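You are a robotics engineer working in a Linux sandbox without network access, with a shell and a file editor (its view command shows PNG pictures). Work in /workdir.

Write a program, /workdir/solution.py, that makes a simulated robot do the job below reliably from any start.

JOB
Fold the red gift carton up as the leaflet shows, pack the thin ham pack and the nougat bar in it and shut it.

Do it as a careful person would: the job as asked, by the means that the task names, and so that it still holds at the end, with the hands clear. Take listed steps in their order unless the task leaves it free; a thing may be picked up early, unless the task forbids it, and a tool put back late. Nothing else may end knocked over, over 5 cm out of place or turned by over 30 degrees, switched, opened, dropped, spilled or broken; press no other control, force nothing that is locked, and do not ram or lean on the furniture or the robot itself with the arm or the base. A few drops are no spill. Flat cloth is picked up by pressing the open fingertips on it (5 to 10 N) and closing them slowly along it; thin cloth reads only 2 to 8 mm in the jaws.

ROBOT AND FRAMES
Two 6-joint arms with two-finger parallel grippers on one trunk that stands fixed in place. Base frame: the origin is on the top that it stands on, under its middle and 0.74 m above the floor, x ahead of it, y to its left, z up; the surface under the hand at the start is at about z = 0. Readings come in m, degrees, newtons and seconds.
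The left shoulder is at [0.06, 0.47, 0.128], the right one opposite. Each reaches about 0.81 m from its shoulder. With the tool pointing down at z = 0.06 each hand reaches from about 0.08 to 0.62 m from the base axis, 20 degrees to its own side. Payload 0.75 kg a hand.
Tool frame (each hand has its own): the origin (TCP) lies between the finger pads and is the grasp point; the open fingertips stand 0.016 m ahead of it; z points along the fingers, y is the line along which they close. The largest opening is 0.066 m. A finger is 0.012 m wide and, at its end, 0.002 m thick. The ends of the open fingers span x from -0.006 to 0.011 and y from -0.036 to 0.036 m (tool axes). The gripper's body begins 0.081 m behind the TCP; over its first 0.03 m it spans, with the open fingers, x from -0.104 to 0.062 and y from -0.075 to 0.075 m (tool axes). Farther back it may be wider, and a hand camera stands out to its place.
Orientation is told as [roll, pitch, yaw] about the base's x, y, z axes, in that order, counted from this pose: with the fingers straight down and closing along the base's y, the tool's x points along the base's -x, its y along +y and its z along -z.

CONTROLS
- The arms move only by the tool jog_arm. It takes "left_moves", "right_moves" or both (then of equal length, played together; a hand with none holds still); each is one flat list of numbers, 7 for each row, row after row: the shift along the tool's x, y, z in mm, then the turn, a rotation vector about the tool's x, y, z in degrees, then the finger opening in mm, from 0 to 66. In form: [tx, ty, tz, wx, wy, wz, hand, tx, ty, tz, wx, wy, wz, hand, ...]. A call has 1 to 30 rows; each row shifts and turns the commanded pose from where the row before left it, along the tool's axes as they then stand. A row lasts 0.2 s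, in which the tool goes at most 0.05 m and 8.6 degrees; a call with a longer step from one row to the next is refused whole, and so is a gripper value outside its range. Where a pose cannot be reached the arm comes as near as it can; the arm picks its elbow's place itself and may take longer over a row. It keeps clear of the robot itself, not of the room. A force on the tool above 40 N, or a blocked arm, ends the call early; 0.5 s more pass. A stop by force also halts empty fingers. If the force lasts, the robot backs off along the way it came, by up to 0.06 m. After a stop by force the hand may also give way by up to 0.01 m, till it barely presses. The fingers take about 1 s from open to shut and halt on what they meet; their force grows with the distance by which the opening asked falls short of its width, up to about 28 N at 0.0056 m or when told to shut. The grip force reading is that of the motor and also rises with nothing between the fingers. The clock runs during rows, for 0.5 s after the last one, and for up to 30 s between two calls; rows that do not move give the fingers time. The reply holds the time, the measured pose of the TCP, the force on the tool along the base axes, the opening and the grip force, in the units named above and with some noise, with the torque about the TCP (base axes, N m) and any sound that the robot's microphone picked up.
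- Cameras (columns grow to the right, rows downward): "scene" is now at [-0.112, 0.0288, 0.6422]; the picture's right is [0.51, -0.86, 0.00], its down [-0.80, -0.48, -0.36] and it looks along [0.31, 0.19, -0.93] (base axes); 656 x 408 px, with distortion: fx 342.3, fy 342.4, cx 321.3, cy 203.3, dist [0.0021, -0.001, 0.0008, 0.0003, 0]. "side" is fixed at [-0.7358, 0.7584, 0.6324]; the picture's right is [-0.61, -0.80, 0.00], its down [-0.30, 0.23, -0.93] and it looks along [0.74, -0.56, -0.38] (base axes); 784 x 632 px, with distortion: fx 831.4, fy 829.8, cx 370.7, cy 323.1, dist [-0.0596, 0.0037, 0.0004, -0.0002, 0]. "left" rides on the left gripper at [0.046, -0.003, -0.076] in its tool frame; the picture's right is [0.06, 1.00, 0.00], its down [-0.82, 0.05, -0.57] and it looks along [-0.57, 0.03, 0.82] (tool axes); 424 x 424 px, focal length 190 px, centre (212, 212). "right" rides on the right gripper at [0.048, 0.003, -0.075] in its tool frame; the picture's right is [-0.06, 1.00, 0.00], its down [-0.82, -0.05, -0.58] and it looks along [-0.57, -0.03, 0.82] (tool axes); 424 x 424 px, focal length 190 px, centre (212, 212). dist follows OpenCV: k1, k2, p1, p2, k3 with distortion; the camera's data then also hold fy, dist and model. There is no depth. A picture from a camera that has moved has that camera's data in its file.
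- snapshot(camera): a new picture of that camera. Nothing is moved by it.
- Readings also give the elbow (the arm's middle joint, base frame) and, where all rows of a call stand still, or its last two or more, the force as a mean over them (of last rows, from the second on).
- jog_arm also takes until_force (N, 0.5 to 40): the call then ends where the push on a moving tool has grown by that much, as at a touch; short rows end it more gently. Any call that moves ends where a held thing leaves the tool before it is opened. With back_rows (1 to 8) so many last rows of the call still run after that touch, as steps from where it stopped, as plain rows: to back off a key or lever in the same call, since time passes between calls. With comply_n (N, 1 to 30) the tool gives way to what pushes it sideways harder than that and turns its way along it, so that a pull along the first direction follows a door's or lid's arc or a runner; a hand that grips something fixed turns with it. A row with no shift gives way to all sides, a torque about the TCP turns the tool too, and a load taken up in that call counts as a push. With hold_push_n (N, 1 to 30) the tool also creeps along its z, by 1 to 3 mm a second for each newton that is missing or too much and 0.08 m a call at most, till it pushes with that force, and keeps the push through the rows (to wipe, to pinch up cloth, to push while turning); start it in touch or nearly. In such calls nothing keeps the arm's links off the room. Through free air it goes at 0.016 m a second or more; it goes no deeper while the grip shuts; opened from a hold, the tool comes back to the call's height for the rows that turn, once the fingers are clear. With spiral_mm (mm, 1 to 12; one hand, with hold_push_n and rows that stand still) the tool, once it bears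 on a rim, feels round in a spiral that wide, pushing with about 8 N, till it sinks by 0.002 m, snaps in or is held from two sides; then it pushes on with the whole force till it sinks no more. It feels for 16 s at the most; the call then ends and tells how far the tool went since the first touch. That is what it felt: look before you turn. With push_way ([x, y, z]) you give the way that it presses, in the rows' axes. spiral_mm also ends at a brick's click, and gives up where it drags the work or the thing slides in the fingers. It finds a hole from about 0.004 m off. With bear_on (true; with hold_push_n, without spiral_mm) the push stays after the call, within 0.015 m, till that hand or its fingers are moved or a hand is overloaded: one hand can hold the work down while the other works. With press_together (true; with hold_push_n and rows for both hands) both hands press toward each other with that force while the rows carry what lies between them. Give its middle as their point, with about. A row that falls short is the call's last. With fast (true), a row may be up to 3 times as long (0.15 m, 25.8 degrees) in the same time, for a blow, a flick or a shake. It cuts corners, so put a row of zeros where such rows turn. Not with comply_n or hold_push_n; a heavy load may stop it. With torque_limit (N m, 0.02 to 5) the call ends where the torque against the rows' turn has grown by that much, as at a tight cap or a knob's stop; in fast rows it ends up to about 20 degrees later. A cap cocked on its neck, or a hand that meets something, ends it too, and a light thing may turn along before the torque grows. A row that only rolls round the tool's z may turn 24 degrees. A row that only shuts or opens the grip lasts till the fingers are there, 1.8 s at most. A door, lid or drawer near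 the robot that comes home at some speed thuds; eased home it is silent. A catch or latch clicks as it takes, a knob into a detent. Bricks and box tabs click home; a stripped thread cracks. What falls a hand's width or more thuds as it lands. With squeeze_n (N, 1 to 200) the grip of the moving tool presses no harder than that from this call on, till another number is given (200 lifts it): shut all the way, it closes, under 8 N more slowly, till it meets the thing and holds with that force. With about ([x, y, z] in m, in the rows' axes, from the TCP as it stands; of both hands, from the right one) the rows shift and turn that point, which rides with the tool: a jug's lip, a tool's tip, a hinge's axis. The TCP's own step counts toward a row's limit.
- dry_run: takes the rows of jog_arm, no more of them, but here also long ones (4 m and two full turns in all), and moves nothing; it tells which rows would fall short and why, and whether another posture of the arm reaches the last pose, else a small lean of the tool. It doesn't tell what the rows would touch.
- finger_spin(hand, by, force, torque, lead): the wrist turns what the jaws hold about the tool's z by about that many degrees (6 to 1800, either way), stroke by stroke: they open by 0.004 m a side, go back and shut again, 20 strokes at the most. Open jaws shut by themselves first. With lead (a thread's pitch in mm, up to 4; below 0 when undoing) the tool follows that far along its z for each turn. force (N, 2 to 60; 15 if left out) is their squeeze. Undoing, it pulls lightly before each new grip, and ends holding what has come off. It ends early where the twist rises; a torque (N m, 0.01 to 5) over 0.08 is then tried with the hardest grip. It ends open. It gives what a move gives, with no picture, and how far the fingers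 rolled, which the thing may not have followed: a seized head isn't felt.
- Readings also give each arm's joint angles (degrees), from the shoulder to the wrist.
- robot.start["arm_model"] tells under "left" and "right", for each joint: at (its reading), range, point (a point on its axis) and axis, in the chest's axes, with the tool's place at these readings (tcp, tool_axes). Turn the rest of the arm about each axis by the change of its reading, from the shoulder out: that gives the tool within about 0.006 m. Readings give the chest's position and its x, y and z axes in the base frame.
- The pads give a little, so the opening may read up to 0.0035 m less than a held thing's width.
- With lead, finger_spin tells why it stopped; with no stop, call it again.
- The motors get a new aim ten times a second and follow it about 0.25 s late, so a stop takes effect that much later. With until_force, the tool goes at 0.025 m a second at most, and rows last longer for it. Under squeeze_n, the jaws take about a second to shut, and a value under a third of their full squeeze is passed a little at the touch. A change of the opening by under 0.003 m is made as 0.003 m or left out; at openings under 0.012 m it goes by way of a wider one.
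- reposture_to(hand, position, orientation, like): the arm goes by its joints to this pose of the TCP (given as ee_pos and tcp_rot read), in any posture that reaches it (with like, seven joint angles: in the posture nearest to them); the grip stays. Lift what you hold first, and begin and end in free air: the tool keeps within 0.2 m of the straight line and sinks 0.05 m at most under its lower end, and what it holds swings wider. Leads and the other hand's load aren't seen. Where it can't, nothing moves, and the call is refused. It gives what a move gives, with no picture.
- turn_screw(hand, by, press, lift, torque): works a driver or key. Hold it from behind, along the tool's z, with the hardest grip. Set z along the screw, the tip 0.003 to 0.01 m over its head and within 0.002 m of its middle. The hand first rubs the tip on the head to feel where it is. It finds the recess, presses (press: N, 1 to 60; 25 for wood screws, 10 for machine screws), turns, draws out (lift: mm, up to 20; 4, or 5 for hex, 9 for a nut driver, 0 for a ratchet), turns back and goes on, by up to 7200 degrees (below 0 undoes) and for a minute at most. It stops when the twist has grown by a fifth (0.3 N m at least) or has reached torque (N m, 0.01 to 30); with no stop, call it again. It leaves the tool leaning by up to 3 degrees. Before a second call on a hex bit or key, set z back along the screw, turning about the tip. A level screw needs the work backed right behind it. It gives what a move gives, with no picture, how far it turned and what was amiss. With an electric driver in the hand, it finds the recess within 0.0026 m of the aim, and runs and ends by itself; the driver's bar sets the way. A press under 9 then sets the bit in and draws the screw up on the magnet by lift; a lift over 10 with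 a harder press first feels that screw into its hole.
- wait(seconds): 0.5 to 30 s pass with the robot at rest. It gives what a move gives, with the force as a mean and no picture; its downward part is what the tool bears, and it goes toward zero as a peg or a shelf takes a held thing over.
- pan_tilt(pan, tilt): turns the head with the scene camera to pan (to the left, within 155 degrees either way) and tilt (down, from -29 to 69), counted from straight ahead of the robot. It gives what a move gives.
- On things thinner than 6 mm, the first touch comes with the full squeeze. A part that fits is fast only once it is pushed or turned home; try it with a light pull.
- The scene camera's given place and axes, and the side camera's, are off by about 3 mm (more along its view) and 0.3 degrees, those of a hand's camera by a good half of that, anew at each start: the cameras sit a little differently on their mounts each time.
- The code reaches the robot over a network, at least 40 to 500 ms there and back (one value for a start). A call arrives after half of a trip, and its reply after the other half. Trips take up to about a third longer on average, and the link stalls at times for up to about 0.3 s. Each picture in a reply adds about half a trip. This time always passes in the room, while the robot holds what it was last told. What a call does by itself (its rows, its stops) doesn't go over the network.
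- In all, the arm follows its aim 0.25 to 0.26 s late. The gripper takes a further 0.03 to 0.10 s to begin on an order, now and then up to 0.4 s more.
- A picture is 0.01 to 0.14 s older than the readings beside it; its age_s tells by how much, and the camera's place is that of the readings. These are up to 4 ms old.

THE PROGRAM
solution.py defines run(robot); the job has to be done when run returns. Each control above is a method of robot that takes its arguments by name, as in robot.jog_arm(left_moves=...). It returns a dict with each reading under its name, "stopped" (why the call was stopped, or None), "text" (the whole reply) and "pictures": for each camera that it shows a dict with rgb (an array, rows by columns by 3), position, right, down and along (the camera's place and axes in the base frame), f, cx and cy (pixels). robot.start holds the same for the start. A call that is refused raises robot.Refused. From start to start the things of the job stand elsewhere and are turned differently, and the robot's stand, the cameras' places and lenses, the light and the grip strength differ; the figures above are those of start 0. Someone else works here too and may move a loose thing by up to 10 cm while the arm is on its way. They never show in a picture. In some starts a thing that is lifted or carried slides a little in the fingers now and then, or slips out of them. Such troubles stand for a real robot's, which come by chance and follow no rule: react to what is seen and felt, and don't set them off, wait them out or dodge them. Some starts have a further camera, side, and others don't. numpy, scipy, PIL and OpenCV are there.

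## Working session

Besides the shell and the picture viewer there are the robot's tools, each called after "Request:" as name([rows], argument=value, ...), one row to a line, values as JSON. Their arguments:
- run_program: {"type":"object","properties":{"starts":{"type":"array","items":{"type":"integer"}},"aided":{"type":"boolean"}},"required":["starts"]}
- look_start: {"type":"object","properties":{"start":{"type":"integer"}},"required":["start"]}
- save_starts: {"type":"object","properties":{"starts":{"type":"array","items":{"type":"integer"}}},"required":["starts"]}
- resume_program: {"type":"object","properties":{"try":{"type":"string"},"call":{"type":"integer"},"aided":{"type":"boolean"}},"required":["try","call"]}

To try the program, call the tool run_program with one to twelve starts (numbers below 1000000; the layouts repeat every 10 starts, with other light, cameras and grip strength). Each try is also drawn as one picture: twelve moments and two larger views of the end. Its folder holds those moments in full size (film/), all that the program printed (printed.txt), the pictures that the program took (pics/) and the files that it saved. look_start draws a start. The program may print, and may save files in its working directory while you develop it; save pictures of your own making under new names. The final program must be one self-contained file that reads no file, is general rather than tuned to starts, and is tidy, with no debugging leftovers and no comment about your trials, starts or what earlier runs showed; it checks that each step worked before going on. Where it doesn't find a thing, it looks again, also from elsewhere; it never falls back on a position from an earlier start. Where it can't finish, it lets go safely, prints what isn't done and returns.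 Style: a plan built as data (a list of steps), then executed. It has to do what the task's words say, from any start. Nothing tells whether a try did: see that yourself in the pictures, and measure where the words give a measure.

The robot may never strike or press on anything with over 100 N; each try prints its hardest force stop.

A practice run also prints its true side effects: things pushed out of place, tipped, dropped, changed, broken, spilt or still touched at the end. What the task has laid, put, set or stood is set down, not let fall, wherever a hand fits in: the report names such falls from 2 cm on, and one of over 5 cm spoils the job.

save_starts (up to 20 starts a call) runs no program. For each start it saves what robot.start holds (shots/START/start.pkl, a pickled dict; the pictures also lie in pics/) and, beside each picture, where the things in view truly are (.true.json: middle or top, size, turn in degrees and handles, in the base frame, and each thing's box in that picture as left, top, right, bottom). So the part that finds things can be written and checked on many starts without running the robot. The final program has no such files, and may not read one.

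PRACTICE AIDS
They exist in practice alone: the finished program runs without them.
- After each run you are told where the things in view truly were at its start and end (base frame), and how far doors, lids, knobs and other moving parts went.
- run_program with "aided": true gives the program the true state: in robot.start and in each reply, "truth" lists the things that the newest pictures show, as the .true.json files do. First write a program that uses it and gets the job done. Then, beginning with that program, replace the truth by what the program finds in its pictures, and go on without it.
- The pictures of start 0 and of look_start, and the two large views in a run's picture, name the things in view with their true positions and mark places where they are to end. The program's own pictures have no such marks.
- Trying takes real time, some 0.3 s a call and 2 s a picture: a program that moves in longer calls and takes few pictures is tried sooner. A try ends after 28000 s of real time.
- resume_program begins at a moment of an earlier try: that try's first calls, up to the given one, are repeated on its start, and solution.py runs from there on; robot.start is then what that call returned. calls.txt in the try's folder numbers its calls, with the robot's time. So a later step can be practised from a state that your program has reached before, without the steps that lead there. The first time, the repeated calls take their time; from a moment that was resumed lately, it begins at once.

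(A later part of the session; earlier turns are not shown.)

```bash
cd /workdir && cat aid.py && cat w1.py w2.py w3.py
```

```text
# ================= DEV AIDS
import builtins, pickle, sys
_LOG=open('log.txt','w')
def print(*a,**k): builtins.print(*a,file=_LOG,flush=True)
np.set_printoptions(precision=1,suppress=True,linewidth=200)
SHORT={'front wall':'F','back wall':'B','lid':'lid','tuck flap':'tuck'}
for s_ in ('left','right'):
    for n_,k_ in (('front ear','fe'),('back ear','be'),('outer wall','o'),('wall top','t'),('inner wall','i'),('lid wing','w')): SHORT[s_+' '+n_]=s_[0].upper()+k_
OFF0={LEFT:np.array([1.4,.1,-.05,-2,2.2,3.4]),RIGHT:np.array([-.15,.27,-.22,.77,-.3,.8])}
class Dev(Rig):
    def __init__(s,robot,resume=False):
        super().__init__(robot); s.T={}; s.ang={}; s.place=None; s.calls=0
        for h,a in s.arms.items(): a.offset=OFF0[h]; a.adopt(s.reading)
        s.states={}
        if resume and 'STATE' in globals():
            import base64; arms,s.place,s.ang=pickle.loads(base64.b64decode(STATE))
            if type(robot).__name__=='Mock': robot.angles.update(s.ang); robot.rig=s; robot.cmd={h:arms[h]['sent'] for h in arms}; robot.q={h:arms[h]['q'] for h in arms}
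            for h in arms: vars(s.arms[h]).update(arms[h])
            s.use_frame(s.place,True); s.truth(('scene','side')); return
        if not resume: s.reading=robot.pan_tilt(pan=0,tilt=58)
        elif 'left_ee_pos' not in s.reading: s.pause(.5)
        for h in s.arms: s.anchor(h)
        s.look('start'); s.sync()
    def move(s,ways,**k):
        super().move(ways,**k); s.sound()
    def pause(s,t):
        super().pause(t); s.sound()
    def sound(s):
        s.states[s.reading['time_s']]=pickle.dumps(({h:dict(vars(a)) for h,a in s.arms.items()},s.place,s.ang)); pickle.dump(s.states,open('states.pkl','wb'))
        x=[l for l in s.reading['text'].split('\n') if l and not l.startswith(('left_','right_','chest','head','time_s')) and 'joints allow' not in l and 'stops so' not in l]
        if x: print('      !!',s.reading['time_s'],*x)
    def truth(s,cams=('scene',)):
        seen={}; s.pics={}
        for c in cams:
            r=s.robot.snapshot(camera=c); s.pics[c]=r['pictures'][c]; tr=r.get('truth') or []
            for t in tr: seen[t['name'].replace('red gift carton ','')]=t
        s.T.update(seen); return seen
    def look(s,tag='',cams=('scene','side'),hands=()):
        seen=s.truth(cams); o=''
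        for n,k in SHORT.items():
            if n in seen:
                a=seen[n]['now']
                if abs(a-s.ang.get(k,0))>.7: o+=f' {k}={a:.0f}'; s.ang[k]=a
        c=s.T['red gift carton']; pl=np.array([c['centre'][0]*1000,c['centre'][1]*1000,c['yaw']])
        if s.place is not None:
            d=np.r_[turn(z=-s.place[2])[:2,:2]@(pl-s.place)[:2],wrap(pl[2]-s.place[2])]
            if np.abs(d).max()>.9: o+=f' moved{d}'
        if c['tilt']>1: o+=f" tilt={c['tilt']}"
        for h in hands:
            a=s.arms[h]; tg=s.frame[h].T@(forward(h,a.q)[0]-s.origin)
            o+=f" |{h[0]} e{s.tip(h)-tg} F{s.frame[h].T@np.array(s.reading[h+'_wrist_force'])} w{s.width(h):.1f}"
        print(f"{tag} [{s.reading['time_s']}]{o}")
    def sync(s):
        c=s.T['red gift carton']; s.place=np.array([c['centre'][0]*1000,c['centre'][1]*1000,c['yaw']]); s.use_frame(s.place,True)
    def assume(s,**a):
        if type(s.robot).__name__=='Mock': s.robot.angles.update(a)
FRONT=(0,-1,0); BACK=(0,1,0)
def hold(d,h,xy,axes,force=26,high=100,z=3):
    d.move({h:[To((*xy,high),axes,0,free=True),To((*xy,z+10)),To((*xy,z),speed=40),To(push=(0,0,-force))]})
def let_go(d,h,*then):
    p=d.tip(h); d.move({h:[To(push=(0,0,0)),To(p+(0,0,25),speed=80),*then]})
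def front_arc(x,r,a,y0=-43.5): return (x,y0-r*cos(a),1.5+r*sin(a))
def back_arc(x,r,a): return (x,43.5+r*cos(a),1.5+r*sin(a))
def crease_back(d,P,H):
    d.move({P:[To((60,-110,130),aim(0,10,-90),40,free=True)]})
    hold(d,H,(-5,70),aim(0,42,10),24)
    x=30
    d.move({P:[To((x,-106,40),jaw=FRONT),To((x,-106,10),jaw=FRONT),To((x,-106,0),jaw=FRONT,speed=40),To(push=(0,0,-5),seconds=.4),To((x,-96.5,0),jaw=FRONT,push=(0,17,-5),seconds=1)]})
    d.look('pushed',hands=(P,H)); d.assume(B=0)
    for a,f,u in ((2,14,.5),(8,13,1.5),(16,13,2),(24,12,2),(31,12,2)):
        d.move({P:[To(front_arc(x,140,a,43.5),jaw=FRONT,push=(0,f*cos(a)+u*sin(a),u*cos(a)-f*sin(a)),speed=40)]}); d.look(f'lifted {a}',hands=(P,))
    d.pause(3); d.look('held',hands=(P,))
    if d.ang.get('B',50)<15: raise Failed('x')
    d.move({P:[To(front_arc(x,140,18,43.5),jaw=FRONT,push=(0,3,0),speed=60),To((x,-112,40),jaw=FRONT,push=(0,0,0))]}); d.look('released')
def front_wall(d,P,H):
    x=45; d.assume(B=15)
    d.move({P:[To((x,-112,30),aim(0,32,-90),56,jaw=FRONT),To((x,-112,9),jaw=FRONT),To((x,-84,8),jaw=FRONT,speed=50)]}); d.look('under',hands=(P,))
    let_go(d,H,To((20,50,70)))
    d.assume(F=25)
    hold(d,H,(15,10),aim(0,35,65),24,60); d.look('floor down',hands=(P,H))
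    d.assume(F=144)
    d.move({P:[To(front_arc(x,42,a-3),gap=g,jaw=FRONT,push=(0,f*sin(a),f*cos(a)),speed=35) for a,g,f in ((30,50,5),(45,40,5),(60,32,5),*((a,28,5) for a in (75,90,105,120,132,146)))]}); d.look('over',hands=(P,H))
    d.pause(9); d.look('held',hands=(P,H)); d.assume(F=86)
    d.move({P:[*(To(front_arc(x,42,a),jaw=FRONT,push=(0,0,0),speed=70) for a in (120,100,75)),To((x,-60,90),jaw=FRONT)]}); d.look('released')
def back_wall(d,P,H):
    def at(a,x=55,**k): return To(back_arc(x,152,a-1),aim(min(a-90,(a-90)*.25),60,0),34,jaw=(0,sin(a),-cos(a)),**k)
    d.move({P:[To((110,-20,120)),To((150,150,120),aim(-75,60,0),30,free=True)]})
    let_go(d,H,To((30,10,100)))
    hold(d,H,(25,8),aim(90,23,-45),24)
    d.move({P:[To(back_arc(100,152,10),aim(-75,60,0),40,jaw=(0,0,-1)),To(back_arc(55,152,10),jaw=(0,0,-1),speed=60)]}); d.look('cage',hands=(P,H)); d.assume(B=85)
    d.move({P:[at(a,speed=80) for a in range(25,86,10)]}); d.look('up',hands=(P,H)); d.pause(3); d.assume(B=45)
    d.move({P:[at(a,speed=100) for a in (70,55,42)]}); d.look('back')
    let_go(d,H,To((60,-10,100)))
    hold(d,H,(136,10),aim(0,35,0),24); d.assume(B=144)
    d.move({P:[at(a,speed=80) for a in (*range(55,146,10),151)]}); d.look('over',hands=(P,H)); d.pause(9); d.look('held',hands=(P,H)); d.assume(B=86)
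    d.move({P:[*(at(a,speed=100) for a in (135,120,105,92,82)),at(82,130)]}); d.look('released')
    let_go(d,H,To((160,-10,100)))
OUT=(1,0,0); IN=(-1,0,0)
def tilt(camera,out,front): return aim(camera,np.hypot(out,front),np.degrees(np.arctan2(-front,out)))
def ear(d,P,way,wall,name):
    J=(0,way,0)
    def at(x,depth,z,lean=54,**k): return To((x,way*(depth-43.5-z*cos(wall)),z),aim(0,lean,0),jaw=J,**k)
    d.move({P:[at(150,-22,50,gap=48,free=True),at(112,-20,12)]}); d.assume(**{name:90})
    d.move({P:[at(112,-6,12,speed=60),at(111,8,12,speed=40),at(104,21,12,speed=40),at(92,29,13,speed=50)]}); d.look('half '+name,hands=(P,)); d.assume(**{name:170})
    d.move({P:[at(78,29,18,57,speed=50),at(66,24,24,60,speed=50),at(62,15,24,60,speed=50),To((61,way*(5.5-43.5-24*cos(wall)),24),gap=14,seconds=.8)]}); d.look('pinch '+name,hands=(P,))
    d.pause(2); d.assume(**{name:90})
    d.move({P:[at(64,22,24,60,gap=44,seconds=.8),at(125,22,24,60)]}); d.look('free')
def lift_end(d,P,n):
    y=-18; A=tilt(-90,10,0)
    def arc(r,a,x0=142): return (x0+r*cos(a),y,1.5+r*sin(a))
    d.move({P:[To((170,-10,90)),To((225,-18,80),A,40,jaw=OUT,free=True),To((207,y,10),jaw=OUT),To((207,y,0),jaw=OUT,speed=40),To(push=(0,0,-5),seconds=.4),To((197,y,0),jaw=OUT,push=(-11,0,-5),seconds=1)]}); d.look('pushed',hands=(P,))
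    d.move({P:[To(arc(55,a),jaw=OUT,push=(-f*cos(a)-u*sin(a),0,u*cos(a)-f*sin(a)),speed=30) for a,f,u in ((3,9,.5),(12,8,2),(25,7,2),(40,6,2),(52,5,2))]}); d.look('lifted',hands=(P,)); d.pause(1.5)
    d.move({P:[To(arc(57,30),jaw=OUT,push=(-1,0,0),speed=40),To((212,y,25),jaw=OUT,push=(0,0,0))]}); d.look('released'); d.assume(**{n+'i':20})
def close_end(d,P,n):
    y=0
    def outer(r,a): return (85.6+r*cos(a),y,1.5+r*sin(a))
    def inner(r,a): return (79-r*sin(a),y,54.6+r*cos(a))
    d.move({P:[To((215,y,25),tilt(-90,34,0),50,jaw=OUT),To((212,y,7),jaw=OUT),To((186,y,6),jaw=OUT,speed=40)]}); d.look('under',hands=(P,)); d.assume(**{n+'o':45})
    d.move({P:[To(outer(94,12),jaw=OUT,speed=40),To(outer(88,28),jaw=OUT,speed=60),To(outer(88,45),tilt(-90,34,10),40,jaw=OUT,speed=60)]}); d.look('45',hands=(P,)); d.assume(**{n+'o':90})
    d.move({P:[To(outer(88,62),tilt(-90,32,12),34,jaw=OUT,speed=60),To(outer(88,80),tilt(-90,30,12),30,jaw=OUT,speed=60),To(inner(34,20),jaw=OUT,speed=60)]}); d.look('90',hands=(P,)); d.assume(**{n+'i':45,n+'t':45})
    d.move({P:[To(inner(34,50),jaw=OUT,speed=40),To(inner(34,85),tilt(-90,25,14),26,jaw=OUT,speed=30),To(inner(34,85),gap=0,jaw=OUT,seconds=.8)]}); d.look('flat',hands=(P,)); d.assume(**{n+'i':20,n+'t':55})
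    d.move({P:[To(inner(35,70),tilt(-90,3,16),0,speed=60),To(inner(35,70),gap=62,jaw=IN,seconds=1.8)]}); d.look('open',hands=(P,))
    d.move({P:[To(inner(35,76),tilt(-90,24,16),62,jaw=IN,speed=60),To(inner(35,90),gap=49,jaw=IN,seconds=.8)]}); d.look('astride',hands=(P,)); d.assume(**{n+'i':70,n+'t':70})
    d.move({P:[To(inner(37,112),tilt(-90,16,18),46,jaw=IN,speed=30),To(inner(41,135),tilt(-90,8,18),40,jaw=IN,speed=30),To(inner(44,155),tilt(-90,5,20),29,jaw=IN,speed=30)]}); d.look('down',hands=(P,)); d.assume(**{n+'i':90,n+'t':90})
    d.move({P:[To((82.3,y,14),tilt(-90,3,20),0,seconds=1.6)]}); d.look('pinched',hands=(P,)); print(d.reading.keys())
    d.move({P:[To(push=(0,0,-8),seconds=1)]}); d.look('pressed',hands=(P,))
    d.move({P:[To(push=(0,0,0)),To(gap=28,seconds=.8),To((82.3,y-20,80),speed=60)]}); d.look('free')
def press_end(d,h,force=24,inward=0,x=74):
    d.move({h:[To((130,-50,100)),To((130,-40,100),aim(0,62,0),0,free=True),To((x,-5,70)),To((x,-5,59),speed=40),To(push=(0,0,-force))]})
    if inward: d.move({h:[To(push=(-inward,0,-force))]})
def centre(d,h): d.move({h:[To((130,-50,100)),To((100,-50,90),aim(90,23,-72),0,free=True),To((10,-12,72)),To((10,11,13)),To((10,12,3),speed=40),To(push=(0,0,-24))]})
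def uncentre(d,h): let_go(d,h,To((12,-15,75)),To((140,-50,100)))
def rolled(roll,out): return turn(x=roll)@aim(0,out,0)
def wing(d,P,name,y0=41):
    def at(x,depth,push=(0,0,0),**k): return To((x,y0-depth,106),aim(0,68,0),jaw=FRONT,push=push,**k)
    d.move({P:[To((170,20,110),aim(0,68,0),48,free=True),at(150,-25),at(108,-23)]}); d.assume(**{name:90})
    d.move({P:[at(108,-8,speed=60),at(108,12,(0,-4,0),speed=40),at(102,28,(-2,-3,0),speed=40),at(86,35,(-3,-1,0),speed=50)]}); d.look('half '+name,hands=(P,)); d.assume(**{name:170})
    d.move({P:[at(68,31,(-3,1,0),speed=50),at(56,24,(-2,2,0),speed=50),at(52,15,speed=50),To((51,y0-4.5,106),gap=13,seconds=.8)]}); d.look('pinch '+name,hands=(P,))
    d.pause(4); d.assume(**{name:92})
    d.move({P:[at(56,22,gap=44,seconds=.8),at(125,22)]}); d.look('free')
def on_lid(lid,s,lift=0): return np.array([44-s*sin(lid)+lift*cos(lid),54.5+s*cos(lid)+lift*sin(lid)])
def on_tuck(lid,tuck,r,lift=0): return on_lid(lid,83.8)+on_lid(lid+tuck,r,lift)-(44,54.5)
def set_tuck(d,P):
    def at(lid,tuck,r=14,**k): return To((25+.6*(r-14),*on_tuck(lid,tuck,r)),rolled(lid+tuck,35),**k)
    d.move({P:[To((140,20,150)),at(6,0,70,gap=40,free=True),at(6,0,speed=80),To(gap=0,seconds=1.2)]}); d.look('tuck held',hands=(P,)); d.assume(lid=-68,tuck=98)
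    d.move({P:[at(6-74*u,98*u,speed=80) for u in np.linspace(.1,1,10)]}); d.look('bent',hands=(P,)); d.pause(4); d.assume(lid=-40,tuck=52)
    d.move({P:[*(at(-68+28*u,98-46*u,speed=80) for u in (.25,.5,.75,1)),To(gap=40,seconds=1),at(-40,52,70),To((140,20,190))]}); d.look('free')
def pack(d,h,name,level):
    t=d.T[name]; c=np.array(t['centre'])*1000; d.use_frame()
    home=-90*SIDE[h]; cam=home+(t['yaw']-home+90)%180-90
    if d.robot.__class__.__name__!='Mock' or 1: d.move({h:[To((*c[:2],110),aim(cam),66,free=True),To((*c[:2],25)),To((*c[:2],8),speed=50)]})
    d.move({h:[To(gap=0,seconds=2)]},squeeze_n=5); d.look('gripped',cams=('scene',h),hands=(h,))
    d.move({h:[To((*c[:2],110))]}); d.sync()
    d.move({h:[To((0,0,100),rolled(5,0),free=True),To((0,1,60)),To((0,2,level+13),speed=40)]}); d.look('lowered',hands=(h,),cams=('scene','side',h))
    w=d.width(h); d.arms[h].gap=w+7; d.move({h:[To(seconds=.8),To((0,-3,100),speed=80)]},squeeze_n=200)
    d.move({h:[To((310,-50,130))]}); d.look('packed'); print('   ',d.frame[RIGHT].T@(np.array(d.T[name]['centre'])*1000-d.origin),d.T[name]['yaw']-d.place[2],d.T[name]['tilt'])
def shut(d,P,H):
    x=20
    def closing(lid,f,radial=0): return (0,-f*cos(lid)+radial*sin(lid),-f*sin(lid)-radial*cos(lid))
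    def behind(lid,roll,out,gap,f=2.5,s=61,**k):
        p=on_lid(lid,s,2+6*sin(out)*abs(sin(lid-roll))) if lid>0 else on_lid(lid,83.8)+(4,-23)
        return To((x,*p),rolled(roll,out),gap,closing(lid,f),jaw=BACK,**k)
    def cage(lid,tuck,f,radial,r=26,s=60,out=15,**k):
        a,b=on_lid(lid,s,1.5),on_tuck(lid,tuck,r,1.5); roll=np.degrees(np.arctan2(*(a-b)[::-1])); m=(a+b)/2+6*sin(out)*np.array([-sin(roll),cos(roll)])
        return To((x,*m),rolled(roll,out),np.linalg.norm(a-b),closing(lid,f,radial),**k)
    d.move({P:[To((140,40,200),rolled(-25,40),0,free=True),To((x+50,120,170)),To((x,112,102),speed=80)]}); d.look('behind',hands=(P,)); d.assume(lid=52)
    d.move({P:[behind(a,min(-27,-a*.85),40-(a+28)*.3,0,speed=60) for a in range(-28,53,10)]}); d.look('52',hands=(P,))
    d.move({P:[behind(52,-46,15,50,seconds=1.6)]}); d.look('opened',hands=(P,)); d.assume(lid=49,tuck=65)
    d.move({P:[cage(50,60,2.5,0,seconds=1.4)]}); d.look('caged',hands=(P,)); d.assume(lid=49,tuck=118)
    d.move({P:[cage(48,80,2.3,3,seconds=.8),cage(48,100,2.3,4.5,seconds=.8),cage(49,118,2.3,5,seconds=.8)]}); d.look('tucked',hands=(P,)); d.assume(lid=68)
    d.move({P:[cage(58,118,2.5,5,seconds=.8),cage(68,116,2.5,4.5,seconds=.8)]}); d.look('entered',hands=(P,)); d.assume(lid=72,tuck=104)
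    d.move({P:[behind(70,20,15,48,3,seconds=1),behind(72,-12,15,48,3,seconds=1)]}); d.look('B off',hands=(P,H))
    d.move({H:[To(push=(0,0,0)),To((110,-5,80)),To((170,-30,110))]}); d.assume(lid=90,tuck=90)
    d.move({P:[behind(80,-12,15,48,4,speed=40),behind(90,-12,15,48,5,speed=40),To(push=(0,0,-12),seconds=.6)]}); d.look('pressed',hands=(P,)); d.pause(5)
    let_go(d,P,To((150,-30,130))); d.look('free'); d.pause(10); d.look('later')
```

```bash
cd /workdir && cat geo.py && cat vis0.py cal1.py cal2.py && cat x1.py x2.py x3.py x4.py w0.py mk.sh res.py mock.py
```

```text
"kinematic stand-in with clearances:  python geo.py [start] [-v]"
import sys,pickle,json,runpy,os,numpy as np,cv2
from scipy.spatial import cKDTree, ConvexHull
exec(open('/workdir/src/a_motion.py').read())
def box(x,y,z): return np.array([[a,b,c] for a in x for b in y for c in z],float)
def grip_parts(w):
    P={}
    for s,n in ((1,'fingerA'),(-1,'fingerB')):
        P[n]=np.vstack([box((-3,9),(s*w/2,s*(w/2+1.5)),(16,)),box((-22,22),(s*(w/2+4.2),s*(w/2+25)),(-35,)),box((-28,26),(s*(w/2+5.3),s*(w/2+25)),(-48,)),box((-26,16),(s*(w/2+5.3),s*(w/2+25)),(-70,))])
    P['rail']=box((-26,16),(-76,76),(-96,-70)); P['cam']=box((30,63),(-21,21),(-100,-68)); P['motor']=box((-40,12),(-20,20),(-132,-96)); P['dummy']=box((-116,-60),(-21,21),(-136,-95)); P['wrist']=box((-30,30),(-30,30),(-215,-132))
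    return {k:v-FINGERTIP for k,v in P.items()}
_c={}
def cloud(V,step=3.):
    key=(V.round(1).tobytes(),step)
    if key not in _c:
        out=[]
        for a,b,c in V[ConvexHull(V,qhull_options='QJ').simplices]:
            n=int(max(np.linalg.norm(b-a),np.linalg.norm(c-a),np.linalg.norm(c-b))/step)+1; i,j=np.mgrid[:n+1,:n+1]; m=i+j<=n
            out.append(a+np.outer(i[m]/n,b-a)+np.outer(j[m]/n,c-a))
        P=np.vstack(out); _c[key]=P[np.unique((P/step*1.3).round(),axis=0,return_index=True)[1]]
    return _c[key]
PAN=[('floor',None,None,None,[(-85.6,-43.5),(85.6,-43.5),(85.6,43.5),(-85.6,43.5)]),
 ('F','floor',(0,-43.5),(-1,0),[(-82.3,-43.5),(-82.3,-96.3),(82.3,-96.3),(82.3,-43.5)]),('B','floor',(0,43.5),(1,0),[(-82.3,43.5),(-82.3,96.5),(82.3,96.5),(82.3,43.5)]),
 ('lid','B',(0,96.5),(1,0),[(-74.3,96.5),(-74.3,180.3),(74.3,180.3),(74.3,96.5)]),('tuck','lid',(0,180.3),(1,0),[(-70,180.3),(-69,210),(-63,223),(-55,227),(55,227),(63,223),(69,210),(70,180.3)])]
for s,n in ((-1,'L'),(1,'R')):
    m=lambda P:[(s*x,y) for x,y in P]; ear=[(82.3,47),(118,47),(122.5,52),(122,80),(98,94),(82.3,96.3)]
    PAN+=[(n+'fe','F',(s*82.3,0),(0,-s),m([(x,-y) for x,y in ear])),(n+'be','B',(s*82.3,0),(0,-s),m(ear)),(n+'o','floor',(s*85.6,0),(0,-s),m([(85.6,-45),(138.7,-45),(138.7,45),(85.6,45)])),
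     (n+'t',n+'o',(s*138.7,0),(0,-s),m([(138.7,-41),(145.5,-41),(145.5,41),(138.7,41)])),(n+'i',n+'t',(s*145.5,0),(0,-s),m([(145.5,-41),(197,-38),(197,38),(145.5,41)])),
     (n+'w','lid',(s*74.3,0),(0,-s),m([(74.3,99),(85,101),(100,113),(112,128),(118,140),(118,160),(74.3,175)]))]
def carton(ang,place):
    T={None:(turn(z=place[2]),np.array([place[0],place[1],0.]))}; out={}
    for n,par,piv,ax,poly in PAN:
        R,t=T[par]
        if piv: r=turn(*(np.r_[ax,0]*ang.get(n,0))); p=np.r_[piv,1.5]; R,t=R@r,t+R@(p-r@p)
        T[n]=R,t; out[n]=(np.array([[x,y,z] for x,y in poly for z in (0,3.)]),R,t)
    return out
def depth(V,P):
    "signed distance bound of points P to hull V"
    key=V.round(1).tobytes()
    if key not in _c: _c[key]=np.unique(ConvexHull(V).equations.round(4),axis=0)
    E=_c[key]; return (P@E[:,:3].T+E[:,3]).max(1).min()
def clearances(poses,gaps,ang,place,lim=8):
    out={}; G={}
    for h,(p,R) in poses.items(): G[h]={k:(V,cloud(V,2. if k[0]=='f' else 6.)@R.T+p) for k,V in grip_parts(round(gaps[h]/2)*2).items()}
    C=carton(ang,place)
    for h in G:
        for k,(V,P) in G[h].items():
            n=h[0]+'.'+k; out[n,'table']=P[:,2].min(); out[n,'post']=(np.hypot(P[:,0]+P[:,2]*.15,P[:,1])-np.where(P[:,2]<80,52,25)).min()
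            for m,(W,R,t) in C.items():
                Q=(P-t)@R
                if np.all(Q.min(0)<W.max(0)+lim) and np.all(Q.max(0)>W.min(0)-lim): out[n,m]=depth(W,Q)
    if len(G)==2:
        p,R=poses[RIGHT]
        for k,(V,P) in G[LEFT].items():
            Q=(P-p)@R
            for m,(W,_) in G[RIGHT].items():
                if np.all(Q.min(0)<W.max(0)+30) and np.all(Q.max(0)>W.min(0)-30): out['l.'+k,'r.'+m]=depth(W,Q)-15
    return {k:v for k,v in out.items() if v<lim}
def draw(poses,gaps,ang,place,views=((0,89),(0,0),(90,0),(35,30)),size=330,scale=.75):
    F=[]; Rc=turn(z=place[2]); c=np.array([place[0],place[1],0])
    for m,(W,R,t) in carton(ang,place).items(): F.append((W@R.T+t,(60,60,220)))
    for h,(p,R) in poses.items():
        for k,V in grip_parts(gaps[h]).items(): F.append((V@R.T+p,(200,120,60) if h==LEFT else (60,160,60)))
    ims=[]
    for az,el in views:
        im=np.full((size,size,3),255,np.uint8); M=turn(x=el-90)@turn(z=-az); T=[]
        for V,col in F:
            U=((V-c)@Rc-[0,20,80])@M.T; H=ConvexHull(U,qhull_options='QJ')
            T+=[(U[s],col,e) for s,e in zip(H.simplices,H.equations) if e[2]>0]
        zb=np.full((size,size),-1e9)
        for U,col,e in T:
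            m=np.zeros((size,size),np.uint8); cv2.fillConvexPoly(m,np.c_[size/2+U[:,0]*scale,size/2-U[:,1]*scale].round().astype(np.int32),1); y,x=np.nonzero(m)
            z=np.clip(-(e[0]*(x-size/2)/scale+e[1]*(size/2-y)/scale+e[3])/max(e[2],1e-3),U[:,2].min(),U[:,2].max()); k=z>zb[y,x]; zb[y[k],x[k]]=z[k]; im[y[k],x[k]]=np.array(col)*(.65+.35*(e[:3]@[.4,.6,.7]))
        ims.append(im)
    return np.hstack(ims)
class Refused(Exception): pass
class Mock:
    Refused=Refused
    def __init__(s,n):
        s.start=pickle.load(open(f'/workdir/shots/{n}/start.pkl','rb')); T={}
        for c in ('scene','left','right','side'):
            for t in json.load(open(f'/workdir/shots/{n}/pics/000_{c}.true.json'))['things']: T[t['name']]=t
        s.start['truth']=list(T.values()); s.t=0; s.n=0; s.angles={}; s.frames=[]; s.rig=None
        s.q={h:np.delete(s.start[h+'_joint angles'],2)*JOINT_SIGN[h] for h in SIDE}; s.o={h:66. for h in SIDE}; s.cmd={h:forward(h,s.q[h]) for h in SIDE}
    def rep(s):
        s.n+=1; r=dict(stopped=None,text='',pictures={},time_s=round(s.t,1))
        for h in SIDE:
            q=s.rig.arms[h].q-s.rig.arms[h].offset if s.rig else s.q[h]; p,R=forward(h,q); r[h+'_ee_pos']=list((p-R@FINGERTIP)/1000); r[h+'_tcp_rot']=list(Rotation.from_matrix(R@POINTING_DOWN).as_euler('xyz',degrees=True))
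            r[h+'_wrist_force']=[0,0,0];r[h+'_wrist_torque']=[0,0,0];r[h+'_gripper_width']=s.o[h]/1000;r[h+'_gripper_force']=0
            r[h+'_joint angles']=list(np.insert(q*JOINT_SIGN[h],2,0))
        return r
    def jog_arm(s,left_moves=None,right_moves=None,**k):
        for h,m in ((LEFT,left_moves),(RIGHT,right_moves)):
            if m is None: continue
            m=np.reshape(m,(-1,7)); assert len(m)<=30
            for row in m:
                assert np.linalg.norm(row[:3])<=50 and np.linalg.norm(row[3:6])<=8.6 and 0<=row[6]<=66.2,(h,row)
                p,R=s.cmd[h]; R2=R@turn(*row[3:6]); s.cmd[h]=(p-R@FINGERTIP+R@row[:3]+R2@FINGERTIP,R2); q=inverse(h,*s.cmd[h],s.q[h])
                if q is None: print('   CMD UNREACHABLE',h,s.cmd[h][0].round())
                else: s.q[h]=q
                s.o[h]=row[6]
        s.t+=.7+.2*len(left_moves or right_moves)/7; return s.rep()
    def reposture_to(s,hand,position,orientation,like=None):
        R=Rotation.from_euler('xyz',orientation,degrees=True).as_matrix()@POINTING_DOWN; s.cmd[hand]=(np.array(position)*1000+R@FINGERTIP,R); return s.rep()
    def snapshot(s,camera): s.t+=.4; return dict(pictures={camera:s.start['pictures'][camera]},truth=s.start['truth'])
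    def pan_tilt(s,**k): return s.rep()
    def wait(s,seconds): s.t+=seconds; return s.rep()
def main():
    os.makedirs('/tmp/mock',exist_ok=True); os.chdir('/tmp/mock'); args=[a for a in sys.argv[1:] if a[0]!='-']
    m=Mock(int(args[0]) if args else 0); G={}; exec(compile(open('/workdir/solution.py').read(),'solution.py','exec'),G)
    trace={LEFT:[],RIGHT:[]}; rf=G['Arm'].rows_for; mv=G['Rig'].move; shots=[]
    def rows_for(a,*x): r=rf(a,*x); trace[a.hand]+=[(a.q,a.gap)]*len(r); return r
    def move(rig,ways,**k):
        m.rig=rig; [v.clear() for v in trace.values()]; now={h:[(a.q,a.gap)] for h,a in rig.arms.items()}; mv(rig,ways,**k)
        f=sys._getframe(1)
        while f.f_code.co_name=='move': f=f.f_back
        tr={h:now[h]+trace[h] for h in now}; n=max(map(len,tr.values())); worst={}
        place=rig.place
        a1=dict(m.angles); a0=getattr(m,'prev',a1); m.prev=a1
        for i in list(range(1,n,2))+[n-1]:
            S={h:tr[h][min(i,len(tr[h])-1)] for h in tr}; P={h:forward(h,S[h][0]) for h in S}; W={h:S[h][1] for h in S}
            ang={k:a0.get(k,0)+(a1[k]-a0.get(k,0))*i/(n-1) for k in a1}
            if '-q' not in sys.argv:
                for k,v in clearances(P,W,ang,place).items():
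                    if v<worst.get(k,(99,))[0]: worst[k]=(v,i)
        skip=lambda k,v: 'finger' in k[0] and not k[1].startswith('r.') and k[1]!='post' and '-f' not in sys.argv
        o=' '.join(f'{a}/{b}:{v:.0f}@{i}' for (a,b),(v,i) in worst.items() if not skip((a,b),v) and (a[0]+'x' in {h[0]+'x' for h in ways} or b.startswith('r.')) and (v<5 or '-a' in sys.argv or b.startswith('r.')))
        if o or '-v' in sys.argv: print(f'{f.f_code.co_name}:{f.f_lineno-G["Dev"].assume.__code__.co_firstlineno-1} n={n-1}',o,*([f'{h[0]}{S[h][0].round().astype(int)}' for h in ways] if '-v' in sys.argv else []))
        shots.append((P,W,a1,place))
    G['Arm'].rows_for=rows_for; G['Rig'].move=move
    try: G['run'](m); print('mock ok',m.n,'calls',round(m.t),'s')
    except Exception as e:
        import traceback; tb=traceback.extract_tb(e.__traceback__); print('MOCK FAIL',[(f.name,f.lineno-G["Dev"].assume.__code__.co_firstlineno-1) for f in tb[1:5]],repr(e))
    pickle.dump(shots,open('/workdir/v/shots.pkl','wb'))
if __name__=='__main__': main()
import numpy as np, cv2
def project(cam,P):
    d=np.asarray(P,float)-cam['position']*1000
    z=d@cam['along']; x=d@cam['right']/z; y=d@cam['down']/z
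    if 'dist' in cam:
        k1,k2,p1,p2,k3=cam['dist']; r=x*x+y*y; g=1+r*(k1+r*(k2+r*k3))
        x,y=x*g+2*p1*x*y+p2*(r+2*x*x),y*g+p1*(r+2*y*y)+2*p2*x*y
    return np.stack([cam['cx']+cam['f']*x,cam['cy']+cam.get('fy',cam['f'])*y],-1)
def rect(cam,c,yaw,res=0.5,z=3,xr=(-220,220),yr=(-120,250)):
    X,Y=np.meshgrid(np.arange(xr[0],xr[1],res),np.arange(yr[1],yr[0],-res)); a=np.radians(yaw)
    P=np.stack([c[0]+X*np.cos(a)-Y*np.sin(a),c[1]+X*np.sin(a)+Y*np.cos(a),0*X+z],-1)
    uv=project(cam,P).astype(np.float32)
    return cv2.remap(cam['rgb'],uv[...,0],uv[...,1],cv2.INTER_CUBIC)
from scipy.spatial.transform import Rotation as Rot
from scipy.optimize import least_squares
from scipy.ndimage import map_coordinates
HALF=[(10,-96.3),(82,-96.3),(98,-94),(122,-80),(122.5,-52),(118,-47),None,(124,-45),(139,-45),None,(141,-41),(146,-41),(197,-38),(197,-10),None,(197,10),(197,38),(146,41),(141,41),None,(139,45),(124,45),None,(118,47),(122.5,52),(122,80),(98,94),(86,96),None,(85,101),(100,113),(112,128),(118,140),(118,160),(76,174),None,(70,183),(69,210),(63,223),(55,227),(0,227)]
def outline(step=4):
    P=[];N=[]
    for a,b in zip(HALF,HALF[1:]):
        if a is None or b is None: continue
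        a=np.array(a,float);b=np.array(b,float);L=np.linalg.norm(b-a);n=max(1,int(L/step));t=(b-a)/L
        for i in range(n):
            p=a+(b-a)*(i+.5)/n
            for s in (1,-1): P.append([s*p[0],p[1],3.]);N.append([s*t[1],-t[0],0])
    return np.array(P),np.array(N)
def redness(rgb):
    f=cv2.GaussianBlur(rgb.astype(np.float32),(0,0),0.7)
    return (f[...,0]-f[...,1])/(f[...,0]+f[...,1]+10)
def moved(cam,x,pivot):
    D=Rot.from_rotvec(np.radians(x[3:])).as_matrix(); c=dict(cam)
    c['position']=(D@(cam['position']*1000-pivot)+pivot+x[:3])/1000
    for k in ('right','down','along'): c[k]=D@cam[k]
    return c
def fitcam(cam,c,Rc,pivot,x0=None,ranges=(25,15,8,4,3,3)):
    P,N=outline(); P=P@Rc.T+c; N=N@Rc.T; r=redness(cam['rgb']); x=np.zeros(6) if x0 is None else x0
    H,W=r.shape
    for rg in ranges:
        cm=moved(cam,x,pivot); uv=project(cm,P); T=np.cross([0,0,1],N)
        t=project(cm,P+T)-uv; n=np.stack([t[:,1],-t[:,0]],1); n/=np.linalg.norm(n,axis=1)[:,None]; n*=np.sign(np.sum(n*(project(cm,P+N)-uv),1))[:,None]
        s=np.arange(-rg-3,rg+3.1,0.5); Q=uv[:,None]+n[:,None]*s[None,:,None]
        v=map_coordinates(r,[Q[...,1],Q[...,0]],order=1,cval=np.nan)
        a,b=v[:,:-8],v[:,8:]; g=np.where((a>0.3)&(b>0.06)&(b<0.3),a-b,0); g=np.nan_to_num(g)
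        k=(g*np.exp(-(s[4:-4]/rg/1.5)**2)).argmax(1); ok=(g[np.arange(len(k)),k]>0.12)&((P-cm['position']*1000)@cm['along']>20)
        q=[]
        for i in np.where(ok)[0]:
            w=v[i,k[i]:k[i]+9]; f=np.clip((w-w[-1])/(w[0]-w[-1]),0,1); q.append(uv[i]+n[i]*(s[k[i]]+(f.sum()-.5)*.5))
        q=np.array(q)
        fun=lambda x: np.r_[np.sum((project(moved(cam,x,pivot),P[ok])-q)*n[ok],1),x[:3]/20,x[3:]/6]
        x=least_squares(fun,x,loss='cauchy',f_scale=max(0.7,rg/5)).x
    return x,np.median(np.abs(fun(x))),ok.sum(),project(moved(cam,x,pivot),P),ok,q
import pickle,numpy as np,os,sys
from kin import *
from vis0 import *
np.set_printoptions(precision=2,suppress=True,linewidth=200)
R0=np.diag([-1.,1,-1])
rv=lambda v:Rot.from_rotvec(np.radians(v)).as_matrix()
lg=lambda R:np.degrees(Rot.from_matrix(R).as_rotvec())
c=np.array([316,6,0.]);Rc=rv([0,0,-80])
def load(n):
    f=f'/tmp/cal{n}.pkl'
    if os.path.exists(f): return pickle.load(open(f,'rb'))
    out,T,sc,am=pickle.load(open(f'runs/027_start{n}/cal.pkl','rb')); D=[]
    for h,r,cam in out:
        p=np.array(r[h+'_ee_pos'])*1000;R=Rot.from_euler('xyz',r[h+'_tcp_rot'],degrees=True).as_matrix()@R0
        q=ik(h,p,R,qread(h,r[h+'_joint angles']))
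        try: x,res,nn,*_=fitcam(cam,c,Rc,p,ranges=(30,20,12,6,3,3))
        except Exception as e: continue
        m=moved(cam,x,p); A=lambda k:np.column_stack([k['right'],k['down'],k['along']])
        D.append(dict(h=h,q=q,p=p,R=R,x=x,res=res,n=nn,cp=m['position']*1000,cR=A(m),mp=R.T@(cam['position']*1000-p),mR=R.T@A(cam),cam=cam))
    pickle.dump(D,open(f,'wb')); return D
if __name__=='__main__':
  for n in (0,10,20):
    D=load(n)
    for d in D[::4]: print(n,d['h'],np.degrees(d['q']).round(),d['x'],round(d['res'],2),d['n'],d['mp'])
from cal1 import *
from scipy.optimize import least_squares
def grav(h,q):
    p,R,ax,o=fk(h,q,True); w=o[3]; e=o[2]; s=o[0]
    M=[(0.7,(s+e)/2,1),(0.5,(e+w)/2,2),(0.35,w-(w-e)*.15,3),(0.25,w+R[:,2]*40,4),(0.6,p-R[:,2]*105+R[:,0]*-25,5)]
    return np.array([sum(m*9.81*np.cross((c-o[j])/1000,[0,0,-1])@ax[j] for m,c,k in M if k>=j) for j in range(6)])
def fitset(D,use,verbose=True):
    mp=np.mean([d['mp'] for d in D],0); mR=Rot.from_matrix([d['mR'] for d in D]).mean().as_matrix(); h=D[0]['h']
    for d in D:
        cam=d['cam']; R=np.column_stack([cam['right'],cam['down'],cam['along']])@mR.T; u,_,v=np.linalg.svd(R); R=u@v
        d['q2']=ik(h,cam['position']*1000-R@mp,R,d['q']); d['g']=grav(h,d['q2'])
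    sig=np.r_[[3]*6,[0,1,1,3,3,0] if 'g' in use else [0]*6,[3]*3,[.5]*3 if 'm' in use else [0]*3,[2,2,0,0,0,.6] if 'b' not in use else [5,5,5,1,1,1],[0.3 if 's' in use else 0]*6,[3 if 'l' in use else 0]*4]+1e-6
    def res(u):
        x=u*sig; o=[]
        for d in D:
            q=d['q2']+np.radians(x[:6]+x[6:12]*d['g']+x[24:30]*np.tanh(d['g']/[1,.3,.3,.05,.05,.02])); p,R,ax,org=fk(h,q,True)
            p=p+x[30]*(org[2]-org[1])/300+x[31]*(org[3]-org[2])/300+x[32]*R[:,2]
            B=rv(x[21:24]); p=B@(p-c)+c+x[18:21]; R=B@R
            cp=p+R@(mp+x[12:15]); cR=R@rv(x[15:18])@mR
            dR=lg(d['cR']@cR.T); lever=cR[:,2]*cp[2]/-cR[2,2]
            o+=[*(d['cp']-cp+np.cross(np.radians(dR),lever*.7)),*(dR*3)]
        return np.r_[o,u*.5]
    r=least_squares(res,np.zeros(len(sig)),loss='soft_l1'); x=r.x*sig; e=r.fun[:6*len(D)].reshape(-1,6)
    if verbose: print(use.ljust(5),h,'rms',np.sqrt((e**2).mean(0))/[1,1,1,3,3,3],'off',x[:6],'g',x[7:11],'mount',x[12:18],'base',x[18:24],*(('s',x[25:30]) if 's' in use else ()),*(('l',x[30:33]) if 'l' in use else ()))
    return x
if __name__=='__main__':
  for use in sys.argv[1:]:
    for h in ('left','right'):
      for n in (0,10,20):
        fitset([d for d in load(n) if d['h']==h and d['n']>130 and d['res']<.4],use)
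def hold(d,h,p,axes,force=24,side=(0,0)):
    d.move({h:[To((p[0],p[1],90),axes,0,free=True),To((p[0],p[1],14)),To((p[0],p[1],4),speed=40),To(push=(*side,-force))]})
def arc(y0,way,r,a,x): return (x,y0+way*r*cos(a),1.5+r*sin(a))
def edge_lift(d,h,x,y0,r,angles,push,lean=10,gap=40):
    A=aim(0,lean,-90); J=(0,-1,0); y=y0-r
    d.move({h:[To((x,y-9,80),A,gap,jaw=J,free=True),To((x,y-9,10),jaw=J),To((x,y-9,0),jaw=J,speed=40),To(push=(0,0,-5),seconds=.4)]}); 
    d.move({h:[To((x,y,0),jaw=J,push=(0,push+3,-5),seconds=1)]}); d.look('pushed',hands=(h,))
    for a in angles:
        lift=min(a/10,1)*250/r
        d.move({h:[To(arc(y0,-1,r,a,x),jaw=J,push=(0,push*cos(a)+lift*sin(a),-push*sin(a)+lift*cos(a)),speed=30)]}); d.look(f'at {a}',hands=(h,))
def run(robot):
    d=Dev(robot)
    d.move({RIGHT:[To((60,-120,150),aim(0,10,-90),40,free=True)]})
    hold(d,LEFT,(5,5),aim(40,48,40),30,(0,-10)); d.look('held',hands=(LEFT,))
    edge_lift(d,RIGHT,25,-43.5,53,(3,8,13,16),17)
    d.pause(10); d.look('waited')
    J=(0,-1,0)
    d.move({RIGHT:[To(push=(0,0,0)),To((25,-110,12),jaw=J)]}); d.look('released'); d.pause(3); d.look('released')
    A=aim(0,32,-90)
    d.move({RIGHT:[To((25,-108,10),A,jaw=J),To((25,-108,0),jaw=J,speed=40),To(push=(0,0,-3),seconds=.4),To((25,-95,0),jaw=J,push=(0,8,-3),seconds=1)]}); d.look('pushed',hands=(RIGHT,))
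    for a,r in ((12,50),(25,47),(45,43),(70,42),(90,42)):
        d.move({RIGHT:[To(arc(-43.5,-1,r,a-5,25),jaw=J,push=(0,5,2*cos(a)),speed=30)]}); d.look(f'at {a}',hands=(RIGHT,))
    d.pause(10); d.look('waited',hands=(RIGHT,))
    d.move({RIGHT:[To((25,-110,45),jaw=J,push=(0,0,0),speed=40)]}); d.look('released'); d.pause(3); d.look('released')
    d.move({RIGHT:[To((25,-110,80),jaw=J),To((55,-45,80),aim(0,10,0),0),To((55,-45,40)),To((55,-75,28),speed=40),To((55,-85,4),speed=30),To(push=(0,0,-6))]}); d.look('flat',hands=(RIGHT,)); d.pause(10)
    d.move({RIGHT:[To(push=(0,0,0)),To((55,-70,40),speed=40),To((55,-55,80))]}); d.look('released'); d.pause(5); d.look('released')
    d.move({LEFT:[To(push=(0,0,0)),To((20,20,80))]})
def run(robot):
    d=Dev(robot)
    try: crease_back(d,RIGHT,LEFT); front_wall(d,RIGHT,LEFT); back_wall(d,RIGHT,LEFT); d.pause(1)
    except Failed as e: print('FAILED',e)
def run(robot):
    d=Dev(robot,True); d.assume(F=83,B=82,lid=8)
    try:
        d.move({LEFT:[To((100,-10,130))],RIGHT:[To((170,0,130))]})
        hold(d,LEFT,(10,6),aim(90,23,-60),24)
        ear(d,RIGHT,-1,82,'Rbe'); d.move({RIGHT:[To((170,30,45))]}); ear(d,RIGHT,1,83,'Rfe')
        let_go(d,LEFT,To((40,-20,100)))
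        hold(d,LEFT,(74,0),aim(0,47,0),24)
        lift_end(d,RIGHT,'R'); close_end(d,RIGHT,'R'); d.pause(1)
    except Failed as e: print('FAILED',e)
def run(robot):
    d=Dev(robot,True); d.sync(); d.assume(Lw=95,Rw=95)
    try: shut(d,RIGHT,LEFT)
    except Failed as e: print('FAILED',e)
FRONT=(0,-1,0); BACK=(0,1,0)
def hold(d,h,xy,axes,force=26,high=100,z=3):
    d.move({h:[To((*xy,high),axes,0,free=True),To((*xy,z+10)),To((*xy,z),speed=40),To(push=(0,0,-force))]})
def let_go(d,h,*then):
    p=d.tip(h); d.move({h:[To(push=(0,0,0)),To(p+(0,0,25),speed=80),*then]})
OUT=(1,0,0); IN=(-1,0,0)
def tilt(camera,out,front): return aim(camera,np.hypot(out,front),np.degrees(np.arctan2(-front,out)))
#!/bin/bash
cat "$@" > solution.py
import sys,pickle,glob,base64
d=glob.glob(f'runs/{sys.argv[1]}*')[0]; t=[float(l.split()[1]) for l in open(d+'/calls.txt') if l.split()[0]==sys.argv[2]][0]
S=pickle.load(open(d+'/states.pkl','rb')); k=min(S,key=lambda k:abs(k-t)); assert abs(k-t)<.2,(k,t)
print(f'STATE={base64.b64encode(S[k])!r}')
"kinematic stand-in: python3 mock.py [start]  (checks solution.py for errors and reach)"
import sys,pickle,json,runpy,os,numpy as np
from kin import *
R0=np.diag([-1.,1,-1])
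class Refused(Exception): pass
class Mock:
    Refused=Refused
    def __init__(s,n):
        s.start=pickle.load(open(f'/workdir/shots/{n}/start.pkl','rb')); T={}
        for c in ('scene','left','right','side'):
            for t in json.load(open(f'/workdir/shots/{n}/pics/000_{c}.true.json'))['things']: T[t['name']]=t
        [t.update(now=50) for t in T.values() if "now" in t]; s.start['truth']=list(T.values()); s.t=0; s.n=0
        s.q={h:qread(h,s.start[h+'_joint angles'])-np.radians([0,.7,.5,0,.1,0]) for h in SH}; s.o={h:66. for h in SH}
    def rep(s):
        s.n+=1; r=dict(stopped=None,text='',pictures={},time_s=round(s.t,1))
        for h in SH:
            q=s.q[h]+np.radians([0,.7,.5,0,.1,0]); p,R=fk(h,q); tip=p+R[:,2]*16; p[2]+=max(0,-tip[2]); r[h+'_ee_pos']=list(p/1000); r[h+'_tcp_rot']=list(Rot.from_matrix(R@R0).as_euler('xyz',degrees=True))
            r[h+'_wrist_force']=[0,0,max(0,-tip[2])*2];r[h+'_wrist_torque']=[0,0,0];r[h+'_gripper_width']=s.o[h]/1000;r[h+'_gripper_force']=0
            r[h+'_joint angles']=list(np.insert(np.degrees(q*([-1,1,1,-1,1,-1] if h=='left' else 1)),2,0))
        return r
    def jog_arm(s,left_moves=None,right_moves=None,**k):
        for h,m in (('left',left_moves),('right',right_moves)):
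            if m is None: continue
            m=np.reshape(m,(-1,7)); assert len(m)<=30
            for row in m:
                assert np.linalg.norm(row[:3])<=50 and np.linalg.norm(row[3:6])<=8.6 and 0<=row[6]<=66,(h,row)
                p,R=fk(h,s.q[h]); q=ik(h,p+R@row[:3],R@Rot.from_rotvec(np.radians(row[3:6])).as_matrix(),s.q[h])
                assert q is not None and (q>=LO).all() and (q<=HI).all(),(h,q)
                s.q[h]=q; s.o[h]=row[6]
        s.t+=.7+.2*len(left_moves or right_moves)/7; return s.rep()
    def reposture_to(s,hand,position,orientation,like=None):
        q=ik(hand,np.array(position)*1000,Rot.from_euler('xyz',orientation,degrees=True).as_matrix()@R0,None if like is None else qread(hand,like))
        assert q is not None; s.q[hand]=q; return s.rep()
    def snapshot(s,camera): return dict(s.rep(),pictures={camera:s.start['pictures'][camera]},truth=s.start['truth'])
    def pan_tilt(s,**k): return s.rep()
    def wait(s,**k): return s.rep()
    def dry_run(s,**k): return s.rep()
if __name__=='__main__':
    os.makedirs('/tmp/mock',exist_ok=True); os.chdir('/tmp/mock')
    m=Mock(int(sys.argv[1]) if len(sys.argv)>1 else 0)
    try: runpy.run_path('/workdir/solution.py')['run'](m); print('mock ok',m.n,'calls',round(m.t),'s')
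    except Exception as e:
        import traceback; tb=traceback.extract_tb(e.__traceback__); print('MOCK FAIL',[(f.name,f.line[:100]) for f in tb[1:3]],repr(e))
```

```bash
cd /workdir && ls runs && ls shots/0 shots/0/pics && cat shots/0/pics/*scene.true.json | head -150 && ls runs/041_start0 runs/041_start0/pics | head -40
```

```text
002_start0
003_start0
004_start0
005_start0
006_start0
007_start0
008_start0
009_start0
010_start0
011_start0
012_start0
013_start0
014_start0
015_start0
016_start0
017_start0
018_start0
019_start0
020_start0
021_start0
022_start0
023_start0
024_start0
025_start0
026_start0
027_start0
027_start10
027_start20
028_start0
029_start0
030_start0
031_start0
032_start0
033_start0
034_start0
035_start0
036_start0
037_start0
038_start0
039_start0
040_start0
041_start0
shots/0:
pics
start.pkl

shots/0/pics:
000_left.json
000_left.png
000_left.true.json
000_right.json
000_right.png
000_right.true.json
000_scene.json
000_scene.png
000_scene.true.json
000_side.json
000_side.png
000_side.true.json
{"time_s": 0.0, "things": [{"name": "red gift carton", "centre": [0.316, 0.006, 0.002], "size": [0.171, 0.087, 0.003], "yaw": -80.0, "tilt": 0, "foot_top_z": [0.0, 0.003], "box": [388, 126, 477, 186]}, {"name": "thin ham pack", "centre": [0.217, 0.285, 0.009], "size": [0.11, 0.038, 0.017], "yaw": -9.0, "tilt": 0, "foot_top_z": [0.0, 0.017], "box": [273, 107, 317, 152]}, {"name": "red gift carton inside", "top": [0.32, 0.006, 0.003], "size": [0.127, 0.06], "yaw": -80.0}, {"name": "nougat bar", "centre": [0.104, -0.055, 0.008], "size": [0.115, 0.034, 0.016], "yaw": 67.0, "tilt": 0, "foot_top_z": [0.0, 0.016], "box": [389, 224, 446, 285]}, {"name": "red gift carton right outer wall", "centre": [0.336, -0.105, 0.002], "moves": "turns", "axis": [-0.98, -0.18, 0.0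], "pivot": [0.331, -0.079, 0.002], "now": -0.0, "shut_open": [90.0, 0.0], "box": [468, 151, 503, 195]}, {"name": "red gift carton right wall top", "centre": [0.341, -0.135, 0.002], "moves": "turns", "axis": [-0.98, -0.18, 0.0], "pivot": [0.341, -0.131, 0.002], "now": -0.0, "shut_open": [90.0, 0.0], "box": [496, 160, 505, 194]}, {"name": "red gift carton right inner wall", "centre": [0.346, -0.163, 0.002], "handles": [[0.35, -0.181, 0.002]], "moves": "turns", "axis": [-0.98, -0.18, 0.0], "pivot": [0.342, -0.138, 0.002], "now": -0.0, "shut_open": [90.0, 0.0], "box": [498, 161, 530, 202]}, {"name": "red gift carton right back ear", "centre": [0.401, -0.082, 0.002], "handles": [[0.4, -0.095, 0.002]], "moves": "turns", "axis": [-0.98, -0.18, 0.0], "pivot": [0.4, -0.063, 0.002], "now": 0.0, "shut_open": [90.0, 0.0], "box": [476, 131, 497, 154]}, {"name": "red gift carton right front ear", "centre": [0.267, -0.106, 0.002], "handles": [[0.272, -0.118, 0.002]], "moves": "turns", "axis": [-0.98, -0.18, 0.0], "pivot": [0.261, -0.088, 0.002], "now": -0.0, "shut_open": [90.0, 0.0], "box": [462, 187, 486, 209]}, {"name": "red gift carton back wall", "centre": [0.385, 0.018, 0.002], "moves": "turns", "axis": [0.18, -0.98, 0.0], "pivot": [0.359, 0.013, 0.002], "now": -0.0, "shut_open": [90.0, 0.0], "box": [400, 107, 481, 150]}, {"name": "red gift carton front wall", "centre": [0.247, -0.007, 0.002], "moves": "turns", "axis": [-0.18, 0.98, 0.0], "pivot": [0.273, -0.002, 0.002], "now": 0.0, "shut_open": [90.0, 0.0], "box": [381, 160, 468, 208]}, {"name": "gift box leaflet", "centre": [0.626, 0.24, 0.133], "size": [0.42, 0.193, 0.265], "yaw": -75.0, "tilt": 0, "foot_top_z": [0.0, 0.265], "box": [307, -7, 509, 67]}, {"name": "red gift carton right lid wing", "centre": [0.469, -0.062, 0.002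], "handles": [[0.48, -0.077, 0.002]], "moves": "turns", "axis": [-0.98, -0.18, 0.0], "pivot": [0.464, -0.043, 0.002], "now": 0.0, "shut_open": [90.0, 0.0], "box": [477, 102, 502, 129]}, {"name": "red gift carton lid", "centre": [0.452, 0.03, 0.002], "moves": "turns", "axis": [0.18, -0.98, 0.0], "pivot": [0.411, 0.023, 0.002], "now": -0.0, "shut_open": [90.0, 0.0], "box": [410, 80, 484, 129]}, {"name": "red gift carton left inner wall", "centre": [0.286, 0.174, 0.002], "handles": [[0.282, 0.192, 0.002]], "moves": "turns", "axis": [0.98, 0.18, 0.0], "pivot": [0.29, 0.149, 0.002], "now": -0.0, "shut_open": [90.0, 0.0], "box": [339, 113, 372, 150]}, {"name": "red gift carton left lid wing", "centre": [0.435, 0.122, 0.002], "handles": [[0.441, 0.14, 0.002]], "moves": "turns", "axis": [0.98, 0.18, 0.0], "pivot": [0.437, 0.103, 0.002], "now": 0.0, "shut_open": [90.0, 0.0], "box": [396, 83, 419, 108]}]}runs/041_start0:
calls.txt
film
film.png
log.txt
pics
printed.txt
solution.py
states.pkl

runs/041_start0/pics:
369_scene.json
369_scene.png
370_side.json
370_side.png
373_scene.json
373_scene.png
374_side.json
374_side.png
376_scene.json
376_scene.png
377_side.json
377_side.png
379_scene.json
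379_scene.png
380_side.json
380_side.png
382_scene.json
382_scene.png
383_side.json
383_side.png
385_scene.json
385_scene.png
386_side.json
386_side.png
388_scene.json
388_scene.png
389_side.json
389_side.png
391_scene.json
```

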